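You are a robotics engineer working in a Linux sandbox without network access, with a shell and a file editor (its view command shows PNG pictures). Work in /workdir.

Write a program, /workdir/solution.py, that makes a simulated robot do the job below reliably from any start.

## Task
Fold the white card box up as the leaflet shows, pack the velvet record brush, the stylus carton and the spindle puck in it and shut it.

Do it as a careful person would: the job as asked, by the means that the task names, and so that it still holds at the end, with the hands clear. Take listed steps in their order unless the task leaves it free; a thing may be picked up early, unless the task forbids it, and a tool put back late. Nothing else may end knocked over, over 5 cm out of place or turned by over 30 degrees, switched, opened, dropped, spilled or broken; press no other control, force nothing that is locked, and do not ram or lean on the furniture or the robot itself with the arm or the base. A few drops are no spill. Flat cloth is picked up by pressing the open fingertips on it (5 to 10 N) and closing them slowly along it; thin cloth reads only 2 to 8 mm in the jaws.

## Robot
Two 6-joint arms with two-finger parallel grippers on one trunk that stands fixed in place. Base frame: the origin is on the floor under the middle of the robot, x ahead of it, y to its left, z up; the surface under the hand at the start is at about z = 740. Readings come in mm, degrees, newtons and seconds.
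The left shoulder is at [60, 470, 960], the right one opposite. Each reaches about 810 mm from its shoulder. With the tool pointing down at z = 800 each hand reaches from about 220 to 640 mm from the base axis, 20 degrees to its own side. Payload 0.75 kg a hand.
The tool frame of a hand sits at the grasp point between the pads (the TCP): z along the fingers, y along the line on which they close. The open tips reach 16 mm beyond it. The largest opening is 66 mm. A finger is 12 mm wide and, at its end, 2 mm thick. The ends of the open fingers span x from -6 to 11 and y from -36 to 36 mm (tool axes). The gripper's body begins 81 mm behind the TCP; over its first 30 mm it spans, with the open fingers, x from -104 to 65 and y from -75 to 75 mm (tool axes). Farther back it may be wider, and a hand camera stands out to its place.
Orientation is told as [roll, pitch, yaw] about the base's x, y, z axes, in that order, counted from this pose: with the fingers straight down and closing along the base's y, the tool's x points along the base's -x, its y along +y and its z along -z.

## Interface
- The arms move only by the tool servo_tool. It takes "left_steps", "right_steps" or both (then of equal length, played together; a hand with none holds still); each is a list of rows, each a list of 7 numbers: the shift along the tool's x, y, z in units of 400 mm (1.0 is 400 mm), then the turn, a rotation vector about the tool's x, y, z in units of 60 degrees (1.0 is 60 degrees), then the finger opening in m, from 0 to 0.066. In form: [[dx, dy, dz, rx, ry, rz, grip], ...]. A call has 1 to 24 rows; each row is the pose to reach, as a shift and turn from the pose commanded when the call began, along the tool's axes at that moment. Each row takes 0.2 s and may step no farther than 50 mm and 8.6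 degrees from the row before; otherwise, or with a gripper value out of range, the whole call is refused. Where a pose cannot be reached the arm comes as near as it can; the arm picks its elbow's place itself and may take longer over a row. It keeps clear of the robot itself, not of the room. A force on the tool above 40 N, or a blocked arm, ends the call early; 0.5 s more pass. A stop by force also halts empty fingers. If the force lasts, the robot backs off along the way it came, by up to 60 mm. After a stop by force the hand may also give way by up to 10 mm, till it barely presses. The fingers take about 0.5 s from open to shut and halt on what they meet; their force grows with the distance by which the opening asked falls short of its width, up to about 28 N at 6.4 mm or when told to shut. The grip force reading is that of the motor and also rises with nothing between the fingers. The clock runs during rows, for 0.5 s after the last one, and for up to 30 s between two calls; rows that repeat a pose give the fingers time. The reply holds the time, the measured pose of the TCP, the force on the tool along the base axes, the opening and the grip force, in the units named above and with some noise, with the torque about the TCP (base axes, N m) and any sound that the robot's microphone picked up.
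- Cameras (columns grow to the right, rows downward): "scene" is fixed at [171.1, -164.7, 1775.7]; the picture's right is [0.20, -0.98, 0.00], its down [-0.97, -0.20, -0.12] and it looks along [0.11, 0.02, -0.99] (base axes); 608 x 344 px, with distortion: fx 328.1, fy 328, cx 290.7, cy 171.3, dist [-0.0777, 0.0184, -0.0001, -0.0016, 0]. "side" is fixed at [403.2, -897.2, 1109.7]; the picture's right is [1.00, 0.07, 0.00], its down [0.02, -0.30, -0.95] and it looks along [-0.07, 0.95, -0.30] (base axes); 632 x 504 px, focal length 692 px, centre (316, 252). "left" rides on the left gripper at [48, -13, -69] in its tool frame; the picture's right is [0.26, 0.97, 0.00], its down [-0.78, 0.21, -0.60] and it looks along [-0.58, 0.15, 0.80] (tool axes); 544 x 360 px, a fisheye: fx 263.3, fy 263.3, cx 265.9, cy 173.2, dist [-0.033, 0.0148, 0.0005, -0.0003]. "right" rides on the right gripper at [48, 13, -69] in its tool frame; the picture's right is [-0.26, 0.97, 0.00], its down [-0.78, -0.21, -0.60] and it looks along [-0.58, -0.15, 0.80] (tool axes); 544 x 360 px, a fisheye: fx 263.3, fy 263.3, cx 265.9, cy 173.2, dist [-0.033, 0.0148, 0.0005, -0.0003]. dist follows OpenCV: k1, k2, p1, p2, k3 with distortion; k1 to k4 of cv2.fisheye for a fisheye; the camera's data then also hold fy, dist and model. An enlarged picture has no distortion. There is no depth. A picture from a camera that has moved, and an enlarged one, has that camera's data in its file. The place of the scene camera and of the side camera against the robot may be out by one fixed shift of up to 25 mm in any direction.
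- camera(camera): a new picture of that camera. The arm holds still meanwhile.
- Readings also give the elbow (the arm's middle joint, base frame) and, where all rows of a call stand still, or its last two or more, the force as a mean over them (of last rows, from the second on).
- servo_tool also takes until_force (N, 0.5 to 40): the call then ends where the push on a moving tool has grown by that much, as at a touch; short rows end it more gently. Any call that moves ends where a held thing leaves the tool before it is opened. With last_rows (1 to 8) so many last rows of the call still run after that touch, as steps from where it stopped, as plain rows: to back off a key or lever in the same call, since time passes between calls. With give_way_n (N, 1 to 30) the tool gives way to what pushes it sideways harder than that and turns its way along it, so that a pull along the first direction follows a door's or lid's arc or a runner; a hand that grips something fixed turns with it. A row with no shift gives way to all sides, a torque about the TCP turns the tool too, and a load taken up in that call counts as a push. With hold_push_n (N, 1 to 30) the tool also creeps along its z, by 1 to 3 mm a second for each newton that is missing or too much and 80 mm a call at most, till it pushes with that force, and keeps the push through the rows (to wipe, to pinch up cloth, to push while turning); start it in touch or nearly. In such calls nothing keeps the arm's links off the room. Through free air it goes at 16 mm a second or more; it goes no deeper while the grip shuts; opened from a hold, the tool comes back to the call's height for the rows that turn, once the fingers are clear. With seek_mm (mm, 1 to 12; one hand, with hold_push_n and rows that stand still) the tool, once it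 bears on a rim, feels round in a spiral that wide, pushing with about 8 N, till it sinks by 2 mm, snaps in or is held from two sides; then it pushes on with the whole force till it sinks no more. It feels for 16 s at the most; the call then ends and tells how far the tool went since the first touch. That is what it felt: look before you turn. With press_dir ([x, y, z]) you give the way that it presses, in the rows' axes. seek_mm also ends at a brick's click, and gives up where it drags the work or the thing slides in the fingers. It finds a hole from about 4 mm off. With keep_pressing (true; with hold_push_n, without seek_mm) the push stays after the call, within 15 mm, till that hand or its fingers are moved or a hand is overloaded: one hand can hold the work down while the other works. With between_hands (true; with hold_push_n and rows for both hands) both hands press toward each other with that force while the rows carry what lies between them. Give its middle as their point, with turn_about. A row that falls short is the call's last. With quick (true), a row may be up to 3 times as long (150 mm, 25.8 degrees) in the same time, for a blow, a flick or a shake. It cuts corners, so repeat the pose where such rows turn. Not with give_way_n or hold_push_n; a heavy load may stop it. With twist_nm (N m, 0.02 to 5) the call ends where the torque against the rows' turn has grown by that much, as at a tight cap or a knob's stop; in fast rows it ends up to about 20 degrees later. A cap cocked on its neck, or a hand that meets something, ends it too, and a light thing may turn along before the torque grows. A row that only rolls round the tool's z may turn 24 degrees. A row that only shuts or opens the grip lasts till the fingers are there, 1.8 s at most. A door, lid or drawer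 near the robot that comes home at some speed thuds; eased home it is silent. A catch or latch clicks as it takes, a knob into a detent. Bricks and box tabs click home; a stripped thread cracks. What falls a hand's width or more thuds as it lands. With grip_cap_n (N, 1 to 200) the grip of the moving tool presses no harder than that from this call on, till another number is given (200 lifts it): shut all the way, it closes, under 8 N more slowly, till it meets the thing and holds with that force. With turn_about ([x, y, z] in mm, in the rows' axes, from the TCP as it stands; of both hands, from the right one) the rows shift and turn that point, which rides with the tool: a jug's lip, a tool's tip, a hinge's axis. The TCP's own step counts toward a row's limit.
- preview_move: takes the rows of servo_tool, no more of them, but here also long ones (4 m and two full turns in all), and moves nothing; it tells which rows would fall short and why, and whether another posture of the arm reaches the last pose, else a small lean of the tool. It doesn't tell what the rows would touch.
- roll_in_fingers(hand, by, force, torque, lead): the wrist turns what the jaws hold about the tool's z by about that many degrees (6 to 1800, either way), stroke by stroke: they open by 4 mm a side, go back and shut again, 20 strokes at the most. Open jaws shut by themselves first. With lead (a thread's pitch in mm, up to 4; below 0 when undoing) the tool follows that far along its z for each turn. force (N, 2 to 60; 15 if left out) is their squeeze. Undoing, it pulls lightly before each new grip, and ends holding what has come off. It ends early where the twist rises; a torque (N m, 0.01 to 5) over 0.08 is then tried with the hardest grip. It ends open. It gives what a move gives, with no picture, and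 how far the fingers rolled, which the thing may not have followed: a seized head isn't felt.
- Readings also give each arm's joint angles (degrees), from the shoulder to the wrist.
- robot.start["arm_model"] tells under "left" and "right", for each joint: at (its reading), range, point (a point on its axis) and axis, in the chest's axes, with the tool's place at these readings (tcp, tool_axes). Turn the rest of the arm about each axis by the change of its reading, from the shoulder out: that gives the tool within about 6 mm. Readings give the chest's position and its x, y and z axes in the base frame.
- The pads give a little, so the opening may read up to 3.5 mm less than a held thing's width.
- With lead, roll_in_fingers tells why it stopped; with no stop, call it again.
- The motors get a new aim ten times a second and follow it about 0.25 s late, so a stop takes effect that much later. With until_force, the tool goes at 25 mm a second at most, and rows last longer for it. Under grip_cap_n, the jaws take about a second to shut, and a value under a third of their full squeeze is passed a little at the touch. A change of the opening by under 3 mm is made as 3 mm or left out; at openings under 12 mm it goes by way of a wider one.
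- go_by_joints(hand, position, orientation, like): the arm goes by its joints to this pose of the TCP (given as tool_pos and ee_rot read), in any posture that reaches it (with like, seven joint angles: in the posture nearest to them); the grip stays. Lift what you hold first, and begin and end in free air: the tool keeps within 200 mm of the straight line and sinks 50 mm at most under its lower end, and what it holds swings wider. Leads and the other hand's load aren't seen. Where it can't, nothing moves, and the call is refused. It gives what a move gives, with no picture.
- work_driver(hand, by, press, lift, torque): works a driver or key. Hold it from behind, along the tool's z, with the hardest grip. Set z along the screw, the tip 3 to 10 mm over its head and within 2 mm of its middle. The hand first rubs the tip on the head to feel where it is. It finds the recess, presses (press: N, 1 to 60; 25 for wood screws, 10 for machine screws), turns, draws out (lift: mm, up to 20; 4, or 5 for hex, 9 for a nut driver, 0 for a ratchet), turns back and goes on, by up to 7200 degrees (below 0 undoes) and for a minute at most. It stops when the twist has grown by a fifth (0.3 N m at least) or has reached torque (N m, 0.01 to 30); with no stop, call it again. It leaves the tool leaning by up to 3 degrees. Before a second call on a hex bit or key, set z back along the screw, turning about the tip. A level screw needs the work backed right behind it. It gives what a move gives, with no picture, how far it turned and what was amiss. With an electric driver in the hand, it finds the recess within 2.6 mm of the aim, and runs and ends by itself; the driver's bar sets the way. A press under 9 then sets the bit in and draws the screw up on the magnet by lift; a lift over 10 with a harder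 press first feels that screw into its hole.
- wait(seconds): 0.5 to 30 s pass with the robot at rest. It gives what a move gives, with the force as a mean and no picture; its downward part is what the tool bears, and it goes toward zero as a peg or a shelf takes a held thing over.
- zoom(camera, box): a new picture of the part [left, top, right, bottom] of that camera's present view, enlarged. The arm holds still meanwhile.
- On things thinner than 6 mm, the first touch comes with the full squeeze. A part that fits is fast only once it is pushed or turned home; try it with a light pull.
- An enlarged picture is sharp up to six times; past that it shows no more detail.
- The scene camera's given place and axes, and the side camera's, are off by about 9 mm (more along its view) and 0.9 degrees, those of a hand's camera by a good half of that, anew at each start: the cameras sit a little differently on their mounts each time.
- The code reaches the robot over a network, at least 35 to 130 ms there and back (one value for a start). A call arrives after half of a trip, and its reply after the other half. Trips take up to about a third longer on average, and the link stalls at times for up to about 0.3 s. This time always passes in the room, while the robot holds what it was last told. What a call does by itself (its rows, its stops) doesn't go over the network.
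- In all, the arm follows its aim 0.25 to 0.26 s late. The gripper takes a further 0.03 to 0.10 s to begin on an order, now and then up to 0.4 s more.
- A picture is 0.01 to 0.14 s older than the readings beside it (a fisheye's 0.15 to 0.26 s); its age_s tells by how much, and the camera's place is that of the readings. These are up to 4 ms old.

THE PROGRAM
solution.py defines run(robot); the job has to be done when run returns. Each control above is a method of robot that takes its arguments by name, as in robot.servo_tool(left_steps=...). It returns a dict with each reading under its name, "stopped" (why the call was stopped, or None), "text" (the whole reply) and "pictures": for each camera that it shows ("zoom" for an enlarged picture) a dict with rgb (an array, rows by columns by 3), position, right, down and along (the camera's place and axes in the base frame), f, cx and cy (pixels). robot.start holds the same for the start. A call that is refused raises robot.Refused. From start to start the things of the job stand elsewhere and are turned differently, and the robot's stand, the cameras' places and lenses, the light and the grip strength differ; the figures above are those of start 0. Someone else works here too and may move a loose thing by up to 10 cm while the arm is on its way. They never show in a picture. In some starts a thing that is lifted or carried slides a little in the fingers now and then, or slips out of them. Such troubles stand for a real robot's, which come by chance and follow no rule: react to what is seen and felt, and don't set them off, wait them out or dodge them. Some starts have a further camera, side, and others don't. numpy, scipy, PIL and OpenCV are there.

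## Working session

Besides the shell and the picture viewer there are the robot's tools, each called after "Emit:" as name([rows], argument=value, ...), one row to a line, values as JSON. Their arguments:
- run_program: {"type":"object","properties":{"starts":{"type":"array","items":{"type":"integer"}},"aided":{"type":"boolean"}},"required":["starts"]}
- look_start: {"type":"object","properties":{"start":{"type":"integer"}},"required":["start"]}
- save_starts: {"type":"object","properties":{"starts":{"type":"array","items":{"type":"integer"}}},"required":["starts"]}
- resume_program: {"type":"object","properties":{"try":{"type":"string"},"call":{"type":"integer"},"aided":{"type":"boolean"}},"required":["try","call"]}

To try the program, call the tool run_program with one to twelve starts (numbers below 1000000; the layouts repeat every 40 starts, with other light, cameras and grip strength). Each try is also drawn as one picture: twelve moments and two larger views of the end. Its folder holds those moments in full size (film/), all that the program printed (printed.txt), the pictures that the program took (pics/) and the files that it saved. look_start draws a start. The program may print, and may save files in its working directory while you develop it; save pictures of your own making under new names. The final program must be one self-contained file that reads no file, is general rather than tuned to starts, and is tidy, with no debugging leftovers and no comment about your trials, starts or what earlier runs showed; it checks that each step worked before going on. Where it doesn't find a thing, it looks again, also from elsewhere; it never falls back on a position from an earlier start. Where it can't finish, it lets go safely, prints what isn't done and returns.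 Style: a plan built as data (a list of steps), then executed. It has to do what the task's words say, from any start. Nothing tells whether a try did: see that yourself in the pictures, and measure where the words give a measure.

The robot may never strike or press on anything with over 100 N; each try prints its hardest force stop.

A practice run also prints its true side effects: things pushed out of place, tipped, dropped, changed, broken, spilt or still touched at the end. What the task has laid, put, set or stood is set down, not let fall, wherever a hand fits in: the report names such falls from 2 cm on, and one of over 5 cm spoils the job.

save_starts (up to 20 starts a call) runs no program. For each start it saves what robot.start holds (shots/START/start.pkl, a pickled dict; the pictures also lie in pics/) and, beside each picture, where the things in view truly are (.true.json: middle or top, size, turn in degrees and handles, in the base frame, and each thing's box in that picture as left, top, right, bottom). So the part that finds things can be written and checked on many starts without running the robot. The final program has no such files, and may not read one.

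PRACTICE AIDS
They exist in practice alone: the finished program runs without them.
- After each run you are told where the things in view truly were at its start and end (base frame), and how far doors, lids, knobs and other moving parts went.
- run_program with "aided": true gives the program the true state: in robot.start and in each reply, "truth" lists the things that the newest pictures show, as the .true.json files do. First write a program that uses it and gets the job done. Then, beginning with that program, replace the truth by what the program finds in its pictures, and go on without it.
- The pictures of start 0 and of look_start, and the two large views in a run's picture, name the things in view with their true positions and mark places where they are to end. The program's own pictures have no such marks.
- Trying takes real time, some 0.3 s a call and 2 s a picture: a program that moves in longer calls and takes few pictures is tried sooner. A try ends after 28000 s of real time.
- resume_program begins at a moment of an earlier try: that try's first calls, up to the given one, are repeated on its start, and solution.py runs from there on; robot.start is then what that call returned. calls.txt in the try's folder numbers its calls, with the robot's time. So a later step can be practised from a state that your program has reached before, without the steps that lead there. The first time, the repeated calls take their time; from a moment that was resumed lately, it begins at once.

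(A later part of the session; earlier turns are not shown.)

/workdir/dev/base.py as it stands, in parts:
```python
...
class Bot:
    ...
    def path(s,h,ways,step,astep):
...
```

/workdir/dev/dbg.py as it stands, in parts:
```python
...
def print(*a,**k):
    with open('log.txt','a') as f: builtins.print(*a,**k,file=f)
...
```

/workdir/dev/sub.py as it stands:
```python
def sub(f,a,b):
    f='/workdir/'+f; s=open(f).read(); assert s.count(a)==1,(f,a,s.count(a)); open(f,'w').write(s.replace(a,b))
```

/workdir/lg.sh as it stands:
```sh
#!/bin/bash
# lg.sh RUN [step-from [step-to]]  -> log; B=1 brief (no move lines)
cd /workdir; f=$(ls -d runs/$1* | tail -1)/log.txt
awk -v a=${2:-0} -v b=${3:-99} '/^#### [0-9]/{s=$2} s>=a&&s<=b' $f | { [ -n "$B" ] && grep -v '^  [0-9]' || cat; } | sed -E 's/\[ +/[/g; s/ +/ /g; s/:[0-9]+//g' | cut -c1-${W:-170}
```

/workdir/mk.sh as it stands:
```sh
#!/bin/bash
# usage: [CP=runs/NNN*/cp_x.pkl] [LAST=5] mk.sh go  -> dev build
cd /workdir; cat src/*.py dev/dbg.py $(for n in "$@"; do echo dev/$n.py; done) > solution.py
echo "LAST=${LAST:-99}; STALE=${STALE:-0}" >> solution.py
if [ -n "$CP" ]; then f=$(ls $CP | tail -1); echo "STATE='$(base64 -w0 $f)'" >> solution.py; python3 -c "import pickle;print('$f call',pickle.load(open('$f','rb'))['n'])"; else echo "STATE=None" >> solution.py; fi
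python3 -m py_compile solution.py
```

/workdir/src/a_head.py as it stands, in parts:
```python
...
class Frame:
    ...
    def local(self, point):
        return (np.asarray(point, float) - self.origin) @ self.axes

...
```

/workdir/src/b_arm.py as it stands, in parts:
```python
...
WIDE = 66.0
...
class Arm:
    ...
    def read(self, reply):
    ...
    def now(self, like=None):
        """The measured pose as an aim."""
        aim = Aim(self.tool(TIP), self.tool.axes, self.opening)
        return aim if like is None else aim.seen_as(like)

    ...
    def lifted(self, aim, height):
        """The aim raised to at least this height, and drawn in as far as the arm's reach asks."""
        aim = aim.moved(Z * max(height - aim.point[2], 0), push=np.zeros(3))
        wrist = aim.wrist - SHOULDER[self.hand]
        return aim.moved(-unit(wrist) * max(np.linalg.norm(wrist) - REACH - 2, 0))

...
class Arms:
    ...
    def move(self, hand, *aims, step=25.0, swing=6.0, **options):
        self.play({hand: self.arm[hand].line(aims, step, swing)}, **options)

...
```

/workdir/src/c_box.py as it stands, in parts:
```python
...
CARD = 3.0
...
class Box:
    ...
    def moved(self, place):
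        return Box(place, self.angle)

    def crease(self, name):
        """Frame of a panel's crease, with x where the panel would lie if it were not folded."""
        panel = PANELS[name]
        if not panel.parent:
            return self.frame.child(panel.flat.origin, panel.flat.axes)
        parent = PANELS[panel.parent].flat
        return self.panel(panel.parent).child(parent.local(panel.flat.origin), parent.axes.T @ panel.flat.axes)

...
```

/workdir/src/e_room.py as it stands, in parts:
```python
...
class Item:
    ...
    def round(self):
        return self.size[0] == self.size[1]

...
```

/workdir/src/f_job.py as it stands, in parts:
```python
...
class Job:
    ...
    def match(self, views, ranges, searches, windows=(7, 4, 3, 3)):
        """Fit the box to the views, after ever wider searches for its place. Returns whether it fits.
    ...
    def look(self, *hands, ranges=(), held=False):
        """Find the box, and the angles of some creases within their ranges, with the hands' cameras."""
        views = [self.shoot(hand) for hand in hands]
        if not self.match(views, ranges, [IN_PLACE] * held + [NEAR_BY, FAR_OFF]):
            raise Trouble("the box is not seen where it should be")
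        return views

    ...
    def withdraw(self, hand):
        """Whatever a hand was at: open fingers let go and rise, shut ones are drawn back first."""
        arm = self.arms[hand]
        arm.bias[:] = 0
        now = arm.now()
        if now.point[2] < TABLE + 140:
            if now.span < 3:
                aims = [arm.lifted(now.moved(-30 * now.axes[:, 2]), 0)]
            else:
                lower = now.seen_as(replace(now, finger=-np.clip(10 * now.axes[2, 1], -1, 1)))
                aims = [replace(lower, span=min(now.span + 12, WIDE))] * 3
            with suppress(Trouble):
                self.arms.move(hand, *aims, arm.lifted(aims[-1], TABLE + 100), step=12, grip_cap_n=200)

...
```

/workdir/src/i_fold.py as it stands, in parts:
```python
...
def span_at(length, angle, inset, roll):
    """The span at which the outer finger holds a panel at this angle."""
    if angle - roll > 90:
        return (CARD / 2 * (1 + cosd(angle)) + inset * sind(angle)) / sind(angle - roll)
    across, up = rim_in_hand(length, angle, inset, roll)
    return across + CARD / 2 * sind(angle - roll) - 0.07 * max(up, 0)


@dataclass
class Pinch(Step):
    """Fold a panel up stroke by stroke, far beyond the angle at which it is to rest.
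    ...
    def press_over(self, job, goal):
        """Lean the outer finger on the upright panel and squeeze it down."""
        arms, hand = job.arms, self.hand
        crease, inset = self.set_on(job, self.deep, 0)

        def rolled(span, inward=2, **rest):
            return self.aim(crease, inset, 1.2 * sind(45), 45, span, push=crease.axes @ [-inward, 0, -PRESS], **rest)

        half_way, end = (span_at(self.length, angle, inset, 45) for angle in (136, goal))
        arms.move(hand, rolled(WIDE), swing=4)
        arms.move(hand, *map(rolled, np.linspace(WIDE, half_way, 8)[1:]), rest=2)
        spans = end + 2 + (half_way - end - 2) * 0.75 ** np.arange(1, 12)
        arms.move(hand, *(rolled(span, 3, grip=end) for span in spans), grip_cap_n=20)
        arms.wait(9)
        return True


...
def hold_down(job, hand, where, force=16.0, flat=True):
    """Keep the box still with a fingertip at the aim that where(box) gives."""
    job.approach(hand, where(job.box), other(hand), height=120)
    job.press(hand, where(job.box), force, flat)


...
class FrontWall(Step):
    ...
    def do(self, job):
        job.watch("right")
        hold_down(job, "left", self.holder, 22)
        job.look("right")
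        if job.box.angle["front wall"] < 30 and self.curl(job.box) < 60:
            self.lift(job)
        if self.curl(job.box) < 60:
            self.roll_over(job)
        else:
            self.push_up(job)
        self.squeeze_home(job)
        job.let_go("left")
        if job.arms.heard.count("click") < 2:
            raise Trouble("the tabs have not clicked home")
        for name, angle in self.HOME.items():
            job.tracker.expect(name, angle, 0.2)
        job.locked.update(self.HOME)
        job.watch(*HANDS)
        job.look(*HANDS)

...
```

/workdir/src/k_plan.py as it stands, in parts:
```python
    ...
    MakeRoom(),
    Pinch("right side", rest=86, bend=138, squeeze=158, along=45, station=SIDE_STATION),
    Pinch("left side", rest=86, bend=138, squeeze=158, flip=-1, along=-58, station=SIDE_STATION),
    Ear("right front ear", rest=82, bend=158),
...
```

```bash
cd /workdir && python3 dev/sm.py 083_start13 4 11; python3 dev/sm.py 083_start3 4 11
```

```text
===== runs/083_start13
4@99 slide 33>13 65>30 94>49 137>70 144>89 | 5@175 slide 37>13 66>31 94>48 138>71 147>88 | 6@249 slide 99>49 163>90 | 7@287 97>48 162>90 | 8@310 93>46 169>93 | 9@334 93>46 167>93 | 10@357 27/7>8/0 | 11@371 90>46 slip slip {the tabs have not clicked home} <414 FAIL 485/612> 90>52 [FWest45] [FWest58] [FWest58] <429 FAIL 134/194> [FWest58] {the box is not seen where it should be} [FWest58] <437 weak 338/455> [FWest58] <440 FAIL 161/242> [FWest58] {the box is not seen where it should be} [FWest56] [FWest56] slip {the tabs have not clicked home} 90>52 [FWest57] [FWest56] [FWest56] slip {the tabs have not clicked home} 90>52 [FWest58] [FWest58] <517 weak 165/227> [FWest58] slip {the tabs have not clicked home} {#### FAILED 11}
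===== runs/083_start3
4@87 34>13 65>30 92>45 138>78 153>92 | 5@148 slide 36>14 68>31 92>45 slip 138>79 148>88 | 6@228 slide 95>47 159>88 | 7@268 95>47 160>88 | 8@292 95>47 168>94 | 9@315 94>46 166>93 | 10@339 24/11>6/0 33/8>12/0 | 11@363 90>45 click 90>90
```

```bash
cd /workdir && cat > dev/t18.py <<'E'
import sys,re,glob
for d in sorted(glob.glob('runs/0[6-9]*'))+sorted(glob.glob('runs/1*')):
    try: L=open(d+'/log.txt').read().split('\n')
    except: continue
    T={};o=[]
    for l in L:
        m=re.match(r'#### (\d+) ',l)
        if m and int(m[1]) in (5,6,7,8,9,10,11) and 'RS' in T: o.append(f"{m[1]}:{T.get('RS',0):.0f}/{T.get('LS',0):.0f}")
        if m and int(m[1])==11 and 'RFE' in T: o.append(f"ears {T['RFE']:.0f}/{T.get('LFE',0):.0f}")
        if l.startswith('  '):
            for k,v in re.findall(r'(\w+)=(-?[\d.]+)(?= |$)',l): T[k]=float(v)
        if 'not clicked' in l: o.append('NOCLICK')
    if o: print(d[5:],*o)
E
python3 dev/t18.py; B= W=200 ./lg.sh 083_start13 5 5 | tail -22
```

```text
060_start8 6:91/88 7:88/88 8:88/84 9:88/84 10:88/86 11:88/86 ears 88/88
062_start1 5:88/0 6:87/88 7:86/88 8:86/86 9:85/86 10:85/86 11:85/86 ears 89/88
062_start6 5:94/0 6:93/91 7:88/91 8:88/88 9:89/88 10:89/88 11:89/88 ears 89/88
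063_start0 5:93/0
063_start2 5:92/0 6:91/90 7:88/90 8:88/88 9:89/88 10:89/88 11:89/88 ears 89/88
063_start3 5:88/0 6:87/87 7:85/87 8:85/84 9:85/84 10:85/84 11:85/84 ears 88/87
063_start4 5:91/0 6:90/88 7:85/88 8:85/86 9:87/86 10:87/86 11:87/86 ears 89/88
063_start7 5:92/0 6:90/89 7:88/89 8:88/86 9:88/86 10:88/86 11:88/86 ears 89/89
069_start0 5:93/0 6:92/90 7:88/90 8:88/86 9:89/86 10:89/87 11:89/87 ears 89/88 NOCLICK NOCLICK NOCLICK NOCLICK NOCLICK NOCLICK
069_start2 5:90/0 6:90/89 7:88/89 8:88/88 9:87/88 10:87/87 11:87/87 ears 88/88
069_start5 5:93/0 6:92/90 7:89/90 8:89/86 9:89/86 10:89/87 11:89/87 ears 88/88
078_start0 5:93/0 6:93/89 7:88/89 8:88/86 9:89/86 10:89/86 11:89/86 ears 88/88
078_start12 5:93/0 6:93/88 7:90/88 8:90/86 9:88/86 10:88/86 11:88/86 ears 87/88 NOCLICK
078_start2 5:92/0 6:92/92 7:87/92 8:87/89 9:88/89 10:88/89 11:88/89 ears 89/88
078_start9 5:93/0 6:93/90 7:89/90 8:89/87 9:88/87 10:88/86 11:88/86 ears 88/89 NOCLICK NOCLICK NOCLICK NOCLICK NOCLICK NOCLICK
083_start11 5:91/0 6:91/90 7:86/90 8:86/88 9:87/88 10:87/86 11:87/86 ears 87/87
083_start13 5:89/0 6:89/88 7:87/88 8:87/86 9:85/86 10:85/86 11:85/86 ears 90/90 NOCLICK NOCLICK NOCLICK NOCLICK
083_start16 5:93/0 6:86/96 7:90/95 8:89/88 9:88/88 10:88/91 11:88/91 ears 88/88
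083_start17 5:89/0 6:89/89 7:86/89 8:86/87 9:85/87 10:85/86 11:85/86 ears 88/87
083_start3 5:92/0 6:92/88 7:89/88 8:89/88 9:87/88 10:87/87 11:87/87 ears 88/88
083_start8 5:93/0 6:93/87 7:89/87 8:89/85 9:89/85 10:89/85 11:89/85 ears 88/89
* 225 look<do l+r ok 409/423 at [412. 101.9 4.5] d[1. -1.1 -0.5] LS=48(+0~0.6)
 226 travel<watch r [-22.5 -269.5 148.7] e [0.6 -0.5 -1.3] F [-5 -5 -1] o65.9/0.0 
 227 travel<hover l [-99. 59.1 94.5] e [0.6 1.1 -0.5] F [-6 7 0] o65.9/0.1 
 228 travel<press l [-60.9 59. 9.5] e [1.1 1. 0.5] F [1 -2 4] o65.9/0.0 
 229 press<set_on l [-60.8 59.4 2.8] e [1.2 1.4 -0.2] F [2 -2 23] o66.0/0.2 
 230 stroke<do l [-61.3 59.6 2.8] e [-0.5 0.2 0. ] F [-3 2 20] o56.4/0.7 LS=51.6
 231 stroke<do l [-64.7 59.3 4.1] e [-3.8 -0.1 0.5] F [-14 9 22] o15.3/7.6 LS=137.6 LBE=-4.6 LFE=-4.6
 232 come_off<do l [-58.7 55.8 4.2] e [2.1 -3.6 0.6] F [14 -10 8] o64.9/0.1 box=(417,102,742,6,0) LS=70.6 LBE=-0.3 LFE=-0.3
 233 come_off<do l [-62.5 58. 11.6] e [-1.7 -1.4 -0.1] F [6 -8 -5] o65.7/0.0 box=(413,105,741,6,0)
 234 travel<hover l [-93.5 58.7 95.1] e [0.4 -0.7 0.1] F [0 0 -6] o65.7/0.2 
* 236 look<do l+r ok 394/412 at [413.1 103.3 4.9] d[0.1 -1.7 -1.1] LS=70(+1~0.4)
 237 travel<watch r [-25.8 -268.9 148.6] e [0.4 -0.1 -1.4] F [-7 -6 -2] o65.9/0.1 
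 238 travel<hover l [-99.3 57.4 95.3] e [0.3 -0.6 0.3] F [6 -9 -2] o65.7/0.1 
 239 travel<press l [-44.2 60. 7.7] e [0.6 2. -1.3] F [0 -1 4] o65.7/0.0 
 240 press<set_on l [-44.1 60. 2.8] e [0.7 2. -0.2] F [3 -2 25] o65.8/0.1 
 241 press_over<do l [-44.5 59.5 4.6] e [-0.4 -0.6 0.9] F [-10 9 17] o64.2/0.1 LS=94.4
 242 press_over<do l [-50.7 60.6 4.1] e [-6.7 0.6 0.4] F [-10 6 19] o28.3/0.0 LS=130.4
 243 press_over<do l [-48.9 60.2 4. ] e [-4.9 0.1 0.3] F [-9 4 19] o18.9/11.0 box=(415,104,741,6,0) LS=147.1 LBE=-27.9 LFE=-27.9
 245 come_off<do l [-42.3 56.7 4.4] e [1.7 -3.4 0.7] F [12 -8 9] o64.9/0.1 box=(422,102,741,6,0) LS=87.5 LBE=-13.2 LFE=-13.3
 246 come_off<do l [-44.6 58.6 10.9] e [-0.5 -1.4 -0.8] F [7 -9 -5] o66.0/0.0 box=(419,104,742,6,0)
 247 travel<hover l [-76.9 60.3 94.7] e [0.2 0.3 -0.3] F [0 1 -7] o66.0/0.0 
* 249 look<do l+r ok 450/472 at [419.8 102.7 5.5] d[0.8 -1.3 -0.5] LS=87(+1~0.3) LBE=-13(+0~0.9) LFE=-13(-1~0.5)
```

```bash
cd /workdir && for r in 083_start13 083_start3 083_start8 083_start17 083_start16 078_start0 078_start2; do echo $r; W=200 ./lg.sh $r 4 5 | grep -B1 -A0 'press_over' | grep -v '^--' | awk '/set_on/{print} /press_over/{n++; if(n%3==0)print}' | cut -c1-150; done; python3 - <<'E'
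import numpy as np
exec(open('/workdir/src/a_head.py').read()); CARD=3
s=open('/workdir/src/i_fold.py').read(); exec(s[:s.index('@dataclass')])
for inset in (36,38,40,42.6,44): print(inset,[round(span_at(53.4,a,inset,45),1) for a in (136,140,145,150,155,158,162,165)])
E
```

```text
083_start13
 166 press<set_on l [44.5 45.4 2.9] e [-0.2 0.4 -0.1] F [3 -1 23] o66.0/0.1 
 169 press_over<do l [49.7 46.5 5.6] e [5.2 1. 1.9] F [9 -2 18] o19.2/7.8 RS=144.1 RFE=-16.0 RBE=-16.2
 240 press<set_on l [-44.1 60. 2.8] e [0.7 2. -0.2] F [3 -2 25] o65.8/0.1 
 243 press_over<do l [-48.9 60.2 4. ] e [-4.9 0.1 0.3] F [-9 4 19] o18.9/11.0 box=(415,104,741,6,0) LS=147.1 LBE=-27.9 LFE=-27.9
083_start3
 139 press<set_on l [42.2 44.4 2.8] e [-0.4 -0.6 -0.2] F [-2 2 20] o66.0/0.1 
 142 press_over<do l [43.9 46.3 4.1] e [1.7 1.9 0.4] F [4 -1 20] o18.8/2.9 RS=153.1 RFE=-52.2 RBE=-52.1
 219 press<set_on l [-41.5 57.9 2.9] e [1.1 -0.1 -0.1] F [4 -8 24] o65.8/0.0 
 222 press_over<do l [-47.4 59.9 3.9] e [-5.8 2. 0.2] F [-17 11 19] o20.0/11.1 LS=148.2 LFE=-32.7 LBE=-32.7
083_start8
 151 press<set_on l [44.8 45.1 2.7] e [-1.2 0.1 -0.3] F [-1 3 22] o66.0/0.1 
 155 press_over<do l [47.6 45.9 3.9] e [2.8 0.8 0.3] F [4 2 16] o16.2/0.0 RS=158.1 RBE=-71.1 RFE=-71.2
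 262 press<set_on l [-41.8 59.3 3. ] e [0.8 1.3 0. ] F [3 -5 23] o65.7/0.1 
 265 press_over<do l [-46.9 60. 4. ] e [-5.1 0.7 0.2] F [-14 10 21] o19.8/9.6 LS=147.1 LBE=-28.1 LFE=-28.2
083_start17
 161 press<set_on l [46.4 43.7 2.9] e [1.7 -1.3 -0.1] F [7 -8 20] o65.8/0.0 
 164 press_over<do l [48.4 45.7 4.3] e [2. 2. 0.5] F [4 0 21] o17.9/9.2 box=(397,70,741,14,0) RFE=-31.7 RS=147.9 RBE=-31.6
 235 press<set_on l [-43.5 59.3 3.1] e [1.3 1.3 0.1] F [2 -4 27] o65.8/0.1 
 238 press_over<do l [-49.5 60.4 3.6] e [-6.1 1.1 -0.3] F [-8 5 19] o19.5/9.7 LFE=-30.7 LS=147.7 LBE=-30.7
083_start16
 182 press<set_on l [42.2 43.6 2.6] e [-0.4 -1.4 -0.4] F [4 -8 23] o66.1/0.1 
 185 press_over<do l [44.2 45.4 4. ] e [2.1 1.8 0.5] F [3 -3 19] o19.1/3.5 RS=154.8 RFE=-58.0 RBE=-57.9
 266 press<set_on l [-43.2 57.1 2.9] e [1.5 -0.9 -0.1] F [2 -5 24] o65.9/0.0 
 269 press_over<do l [-49.2 57.8 5.3] e [-6. 0.7 1.5] F [-12 7 19] o18.7/7.0 box=(423,114,741,6,0) LFE=-22.7 LS=144.7 LBE=-22.7
 278 press<set_on l [-41.9 59.4 3. ] e [0.7 1.4 -0. ] F [0 -2 26] o66.1/0.1 
 281 press_over<do l [-44.4 59.6 4.1] e [-2.5 0.2 0.2] F [-6 4 20] o15.7/8.8 LFE=-75.3 LS=160.2 LBE=-75.3 RS=85.9
078_start0
 143 press<set_on l [47.2 45.3 3. ] e [2.4 0.3 -0. ] F [0 -1 23] o66.0/0.8 
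 146 press_over<do l [46.6 44.8 4.3] e [-0.6 -0.5 0.4] F [2 2 18] o17.6/8.9 box=(395,60,741,19,0) RS=153.2 RBE=-51.6 RFE=-51.7
 215 press<set_on l [-44.5 59.2 3. ] e [0.4 1.2 -0. ] F [-2 2 21] o66.0/0.0 
 218 press_over<do l [-48.7 60.1 3.2] e [-4.2 0.9 -0.6] F [-3 1 19] o19.2/8.2 LS=148.0 LBE=-32.0 LFE=-32.0
078_start2
 135 press<set_on l [46. 44.3 2.3] e [1.1 -0.7 -0.7] F [7 -6 21] o66.0/0.0 
 138 press_over<do l [48.2 45.8 3.5] e [2.2 1.5 0.3] F [2 1 21] o17.2/4.7 RFE=-62.2 RS=156.1 RBE=-62.2
 192 press<set_on l [-43.7 58.4 2.5] e [1.6 0.4 -0.5] F [4 -4 21] o66.0/0.0 
 195 press_over<do l [-49.1 57.8 4.5] e [-5.4 -0.6 1.2] F [-14 8 18] o18.8/7.5 LFE=-16.2 LS=143.8 LBE=-16.3
 204 press<set_on l [-42.4 58. 2.5] e [0.2 0. -0.5] F [2 -3 20] o65.5/0.1 
 207 press_over<do l [-46.9 57.9 5.2] e [-4.5 -0.2 1.9] F [-17 9 22] o17.8/9.5 box=(419,106,741,6,0) LFE=-27.4 LS=148.4 LBE=-27.6
36 [np.float64(25.4), np.float64(23.6), np.float64(21.2), np.float64(18.8), np.float64(16.3), np.float64(14.8), np.float64(12.6), np.float64(10.8)]
38 [np.float64(26.8), np.float64(24.9), np.float64(22.4), np.float64(19.9), np.float64(17.2), np.float64(15.6), np.float64(13.3), np.float64(11.4)]
40 [np.float64(28.2), np.float64(26.2), np.float64(23.6), np.float64(20.9), np.float64(18.1), np.float64(16.4), np.float64(14.0), np.float64(12.0)]
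42.6 [np.float64(30.0), np.float64(27.8), np.float64(25.1), np.float64(22.3), np.float64(19.3), np.float64(17.5), np.float64(14.9), np.float64(12.8)]
44 [np.float64(31.0), np.float64(28.7), np.float64(25.9), np.float64(23.0), np.float64(19.9), np.float64(18.0), np.float64(15.3), np.float64(13.2)]
```

```bash
cd /workdir && cat dev/sub.py && python3 - <<'E'
import sys; sys.path.insert(0,'dev')
from sub import sub
sub('src/i_fold.py','''        half_way, end = (span_at(self.length, angle, inset, 45) for angle in (136, goal))
        arms.move(hand, rolled(WIDE), swing=4)
        arms.move(hand, *map(rolled, np.linspace(WIDE, half_way, 8)[1:]), rest=2)
''','''        half_way = span_at(self.length, 136, inset, 45)
        arms.move(hand, rolled(WIDE), swing=4)
        arms.move(hand, *map(rolled, np.linspace(WIDE, half_way, 8)[1:]), rest=2)
        slid_to = -crease.local(arms[hand].now(rolled(half_way)).point)[0]
        end = span_at(self.length, goal, min(inset, slid_to + 1), 45) - 1
''')
sub('src/i_fold.py','''        hold_down(job, "left", self.holder, 22)
        job.look("right")
''','''        hold_down(job, "left", self.holder, 22)
        job.look("right", held=True)
''')
sub('src/f_job.py','''aims = [arm.lifted(now.moved(-30 * now.axes[:, 2]), 0)]''','''aims = [now, arm.lifted(now.moved(-30 * now.axes[:, 2]), 0)]''')
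sub('src/k_plan.py','''Pinch("right side", rest=86,''','''Pinch("right side", rest=89,''')
sub('src/k_plan.py','''Pinch("left side", rest=86,''','''Pinch("left side", rest=89,''')
E
grep -n "def enough" -A3 src/f_job.py; cat dev/t16.py
```

```text
def sub(f,a,b):
    f='/workdir/'+f; s=open(f).read(); assert s.count(a)==1,(f,a,s.count(a)); open(f,'w').write(s.replace(a,b))
62:    def enough(self, crease, angle):
63-        """The angle at which a crease counts as folded: a little less once further bending has not helped."""
64-        return angle - 2 * np.clip(self.bends[crease] - 1, 0, 2)
65-
# replay all looks of a run quietly: fit share and angle errors -> one line each
import sys; RUN=sys.argv[1]; lo,hi=int(sys.argv[2]),int(sys.argv[3]); sys.argv=sys.argv[:1]
exec(open('dev/rp.py').read())
for r in pickle.load(open(sorted(glob.glob('runs/'+RUN+'*/rec.pkl'))[-1],'rb')):
    if lo<=r['n']<=hi and r['args'][0]: replay(r)
```

```bash
cd /workdir && ./mk.sh go && grep -n '^TRIES' solution.py && (nice python3 dev/t16.py 078_start0 40 900 > /tmp/n0.txt 2>&1; nice python3 dev/t16.py 078_start2 40 900 > /tmp/n2.txt 2>&1; diff /tmp/o0.txt /tmp/n0.txt | head -40; wc -l /tmp/o0.txt /tmp/n0.txt /tmp/o2.txt /tmp/n2.txt)
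```

```text
2315:TRIES = 6
1,35c1,35
< 105 True 437/448 1.4s [404.33  56.66  16.66]
< 116 True 366/377 1.3s [401.07  57.16  17.06]
< 127 True 326/335 1.4s [399.22  59.19  17.37]
< 138 True 348/355 1.4s [397.75  61.09  17.6 ]
< 152 True 379/393 1.6s [396.67  61.92  18.35] RBE=-26(-9,17/19)
< 180 True 502/528 1.6s [421.25  90.55  13.5 ]
< 190 True 416/451 1.6s [424.91  92.06  13.57]
< 200 True 406/428 1.6s [424.64  93.25  13.61]
< 212 True 414/443 1.6s [426.54  93.67  13.31]
< 224 True 550/573 1.8s [431.91  93.12  13.67]
< 256 True 113/119 0.4s [405.72  -8.55   1.47]
< 263 True 141/152 0.4s [406.14  -8.84   1.36]
< 279 True 101/105 0.4s [406.67  -8.93   1.34]
< 286 True 91/107 0.3s [405.35  -8.12   1.95]
< 302 True 124/138 0.5s [405.82  -8.73   1.4 ]
< 309 True 178/187 0.4s [405.55  -9.23   1.56]
< 325 True 135/146 0.5s [405.83  -8.86   1.67] RW=-0(+0,2/10)
< 332 True 143/151 0.4s [407.34  -9.18   1.49]
< 347 True 365/400 1.4s [407.75  -8.44   1.48] WT=5(-5,0/0) IW=-0(+6,58/58)
< 357 True 383/416 1.4s [408.14  -7.96   1.53]
< 415 True 344/371 1.3s [376.73 -33.08  -4.98]
< 427 True 344/371 1.3s [372.43 -32.62  -3.68]
< 439 True 308/335 1.4s [371.52 -30.33  -3.21] RBE=90(+2,14/24)
< 469 True 443/490 1.5s [398.36  -2.79  -3.18]
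< 480 True 442/494 1.5s [398.59  -2.96  -3.18] LBE=91(+2,9/20)
< 491 True 466/516 1.5s [399.93  -4.47  -3.21] IW=99(+0,0/4)
< 504 True 228/251 1.1s [399.68  -6.9   -2.83] BW=-0(+0,0/8)
< 515 True 211/229 1.2s [399.31  -6.7   -2.65] BW=-0(+0,0/8)
< 525 True 216/230 1.2s [399.73  -6.92  -2.49] BW=-0(+0,0/8)
< 540 True 205/233 1.0s [400.11  -8.01  -2.65] BW=2(-4,16/16) LID=9(+4,3/3)
< 553 True 280/325 6.2s [399.21  -7.68  -2.16] BW=39(+3,31/32) LID=37(-3,57/77) LW=89(+1,21/43)
< 647 True 136/140 0.5s [398.96 -12.58  -2.26]
< 649 True 106/111 0.6s [399.42 -15.39  -2.43]
< 669 True 418/430 2.8s [399.43 -16.14  -2.37] RBE=93(-4,0/0) LBE=94(-4,0/0) FL=56(+34,27/27)
< 677 True 418/434 2.8s [399.41 -15.55  -2.33] RBE=93(-4,0/0) LBE=94(-4,0/0) BW=90(-3,43/47) LID=88(+4,154/154) FL=56(+32,25/27)
---
> 105 True 432/442 1.7s [404.33  56.73  16.66]
> 116 True 359/366 1.6s [401.07  57.2   17.06]
> 127 True 318/323 1.6s [399.21  59.23  17.36]
  35 /tmp/o0.txt
  35 /tmp/n0.txt
  36 /tmp/o2.txt
  36 /tmp/n2.txt
 142 total
```

```bash
cd /workdir && tail -n +11 /tmp/n0.txt | cut -c1-150; echo; tail -n +13 /tmp/n2.txt | cut -c1-150
```

```text
256 True 113/119 0.5s [405.72  -8.55   1.47]
263 True 141/151 0.4s [406.14  -8.84   1.36]
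279 True 100/104 0.5s [406.69  -8.94   1.34]
286 True 91/104 0.4s [405.35  -8.12   1.95]
302 True 113/121 0.6s [405.81  -8.74   1.39]
309 True 173/181 0.5s [405.54  -9.21   1.57]
325 True 133/136 0.5s [405.83  -8.87   1.66]
332 True 142/144 0.4s [407.33  -9.19   1.49]
347 True 363/398 1.9s [407.78  -8.45   1.48] WT=3(-2,0/0) IW=3(+3,58/58)
357 True 370/403 1.9s [408.11  -7.9    1.53] WT=5(-4,0/0) IW=5(+5,60/60)
415 True 339/389 1.6s [376.73 -33.07  -4.98]
427 True 339/386 1.6s [372.4  -32.69  -3.68]
439 True 304/347 1.7s [371.57 -30.3   -3.19] RBE=90(+2,14/24)
469 True 431/502 1.9s [398.44  -2.76  -3.15]
480 True 433/509 2.0s [398.72  -2.88  -3.16] LBE=91(+2,9/20)
491 True 457/529 2.0s [400.04  -4.39  -3.19]
504 True 227/257 1.4s [399.66  -6.87  -2.82] FW=89(+0,35/62)
515 True 207/240 1.4s [399.55  -7.01  -2.63]
525 True 212/240 1.4s [399.89  -7.1   -2.47]
540 True 197/226 1.1s [400.12  -7.98  -2.65] BW=2(-4,16/16) LID=9(+4,3/3)
553 True 197/228 6.8s [399.31  -7.15  -2.05] LID=32(+3,33/33) FL=57(-2,35/35)
647 True 128/160 0.6s [398.72 -12.61  -2.12] FW=89(+0,36/64)
649 True 112/135 0.6s [399.43 -15.39  -2.45]
669 True 421/453 3.2s [399.44 -16.21  -2.36] RBE=93(-4,0/0) LBE=94(-4,0/0) FL=56(+34,27/27)
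677 True 411/448 3.3s [399.44 -15.18  -2.25] RBE=93(-4,0/0) LBE=94(-4,0/0) BW=92(-4,43/47) LID=86(+6,154/154) FL=56(+32,25/25)

251 True 124/134 0.5s [410.98   7.8    0.6 ] RBE=-20(-16,0/0)
267 True 102/103 0.5s [409.94   6.55   0.79] RBE=-20(-16,0/0)
274 True 89/98 0.4s [410.42   6.3    0.79] RBE=-20(-16,0/0)
290 True 123/130 0.6s [410.67   7.29   1.15]
297 True 157/162 0.5s [409.75   7.35   1.06]
313 True 143/147 0.6s [410.92   7.49   1.27]
320 True 152/155 0.4s [411.79   7.02   1.01]
335 True 357/382 1.9s [412.23   6.86   0.96] WT=3(-3,0/0) IW=3(+2,58/58)
376 True 402/450 1.7s [406.96   7.08   1.86]
387 True 398/448 1.7s [403.64   6.67   3.4 ]
399 True 323/375 1.8s [402.55   7.82   3.51]
444 True 432/499 1.9s [399.23   5.35  -0.74]
455 True 438/503 1.9s [401.57   4.09  -0.93]
466 True 446/507 1.9s [402.33   3.51  -2.19] LBE=91(+2,9/20)
478 True 448/513 2.0s [401.98   4.36  -2.09] IW=99(-0,4/12)
490 True 244/272 1.5s [402.58   0.48  -1.77]
501 True 220/252 1.5s [403.48  -0.28  -1.27]
512 True 223/251 1.5s [404.14  -1.1   -1.18]
527 True 209/240 1.1s [403.99  -6.3   -1.36] BW=4(-5,16/16) LID=7(+5,4/4)
540 True 225/266 6.7s [405.05  -3.86  -1.92] WT=80(+4,0/0) IW=100(-4,0/0) BW=41(+2,4/6) LID=38(-3,27/30)
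650 True 141/168 0.7s [405.5   -6.3   -2.09] WT=80(+4,16/16) IW=100(-5,0/0)
652 True 183/200 0.7s [405.96  -6.76  -2.1 ] WT=80(+4,26/28) IW=100(-5,0/0)
670 True 438/472 3.2s [406.15  -8.39  -2.23] RBE=94(-4,0/0) LBE=94(-5,0/0) WT=80(+4,30/30) IW=100(-5,0/0) FL=60(+29,27/27)
678 True 421/459 3.2s [406.24  -8.06  -2.3 ] RBE=94(-4,0/0) LBE=94(-5,0/0) WT=80(+4,30/30) IW=100(-5,0/0) BW=90(-3,41/47) LID=88(+4,155/155) FL=60(+28
```

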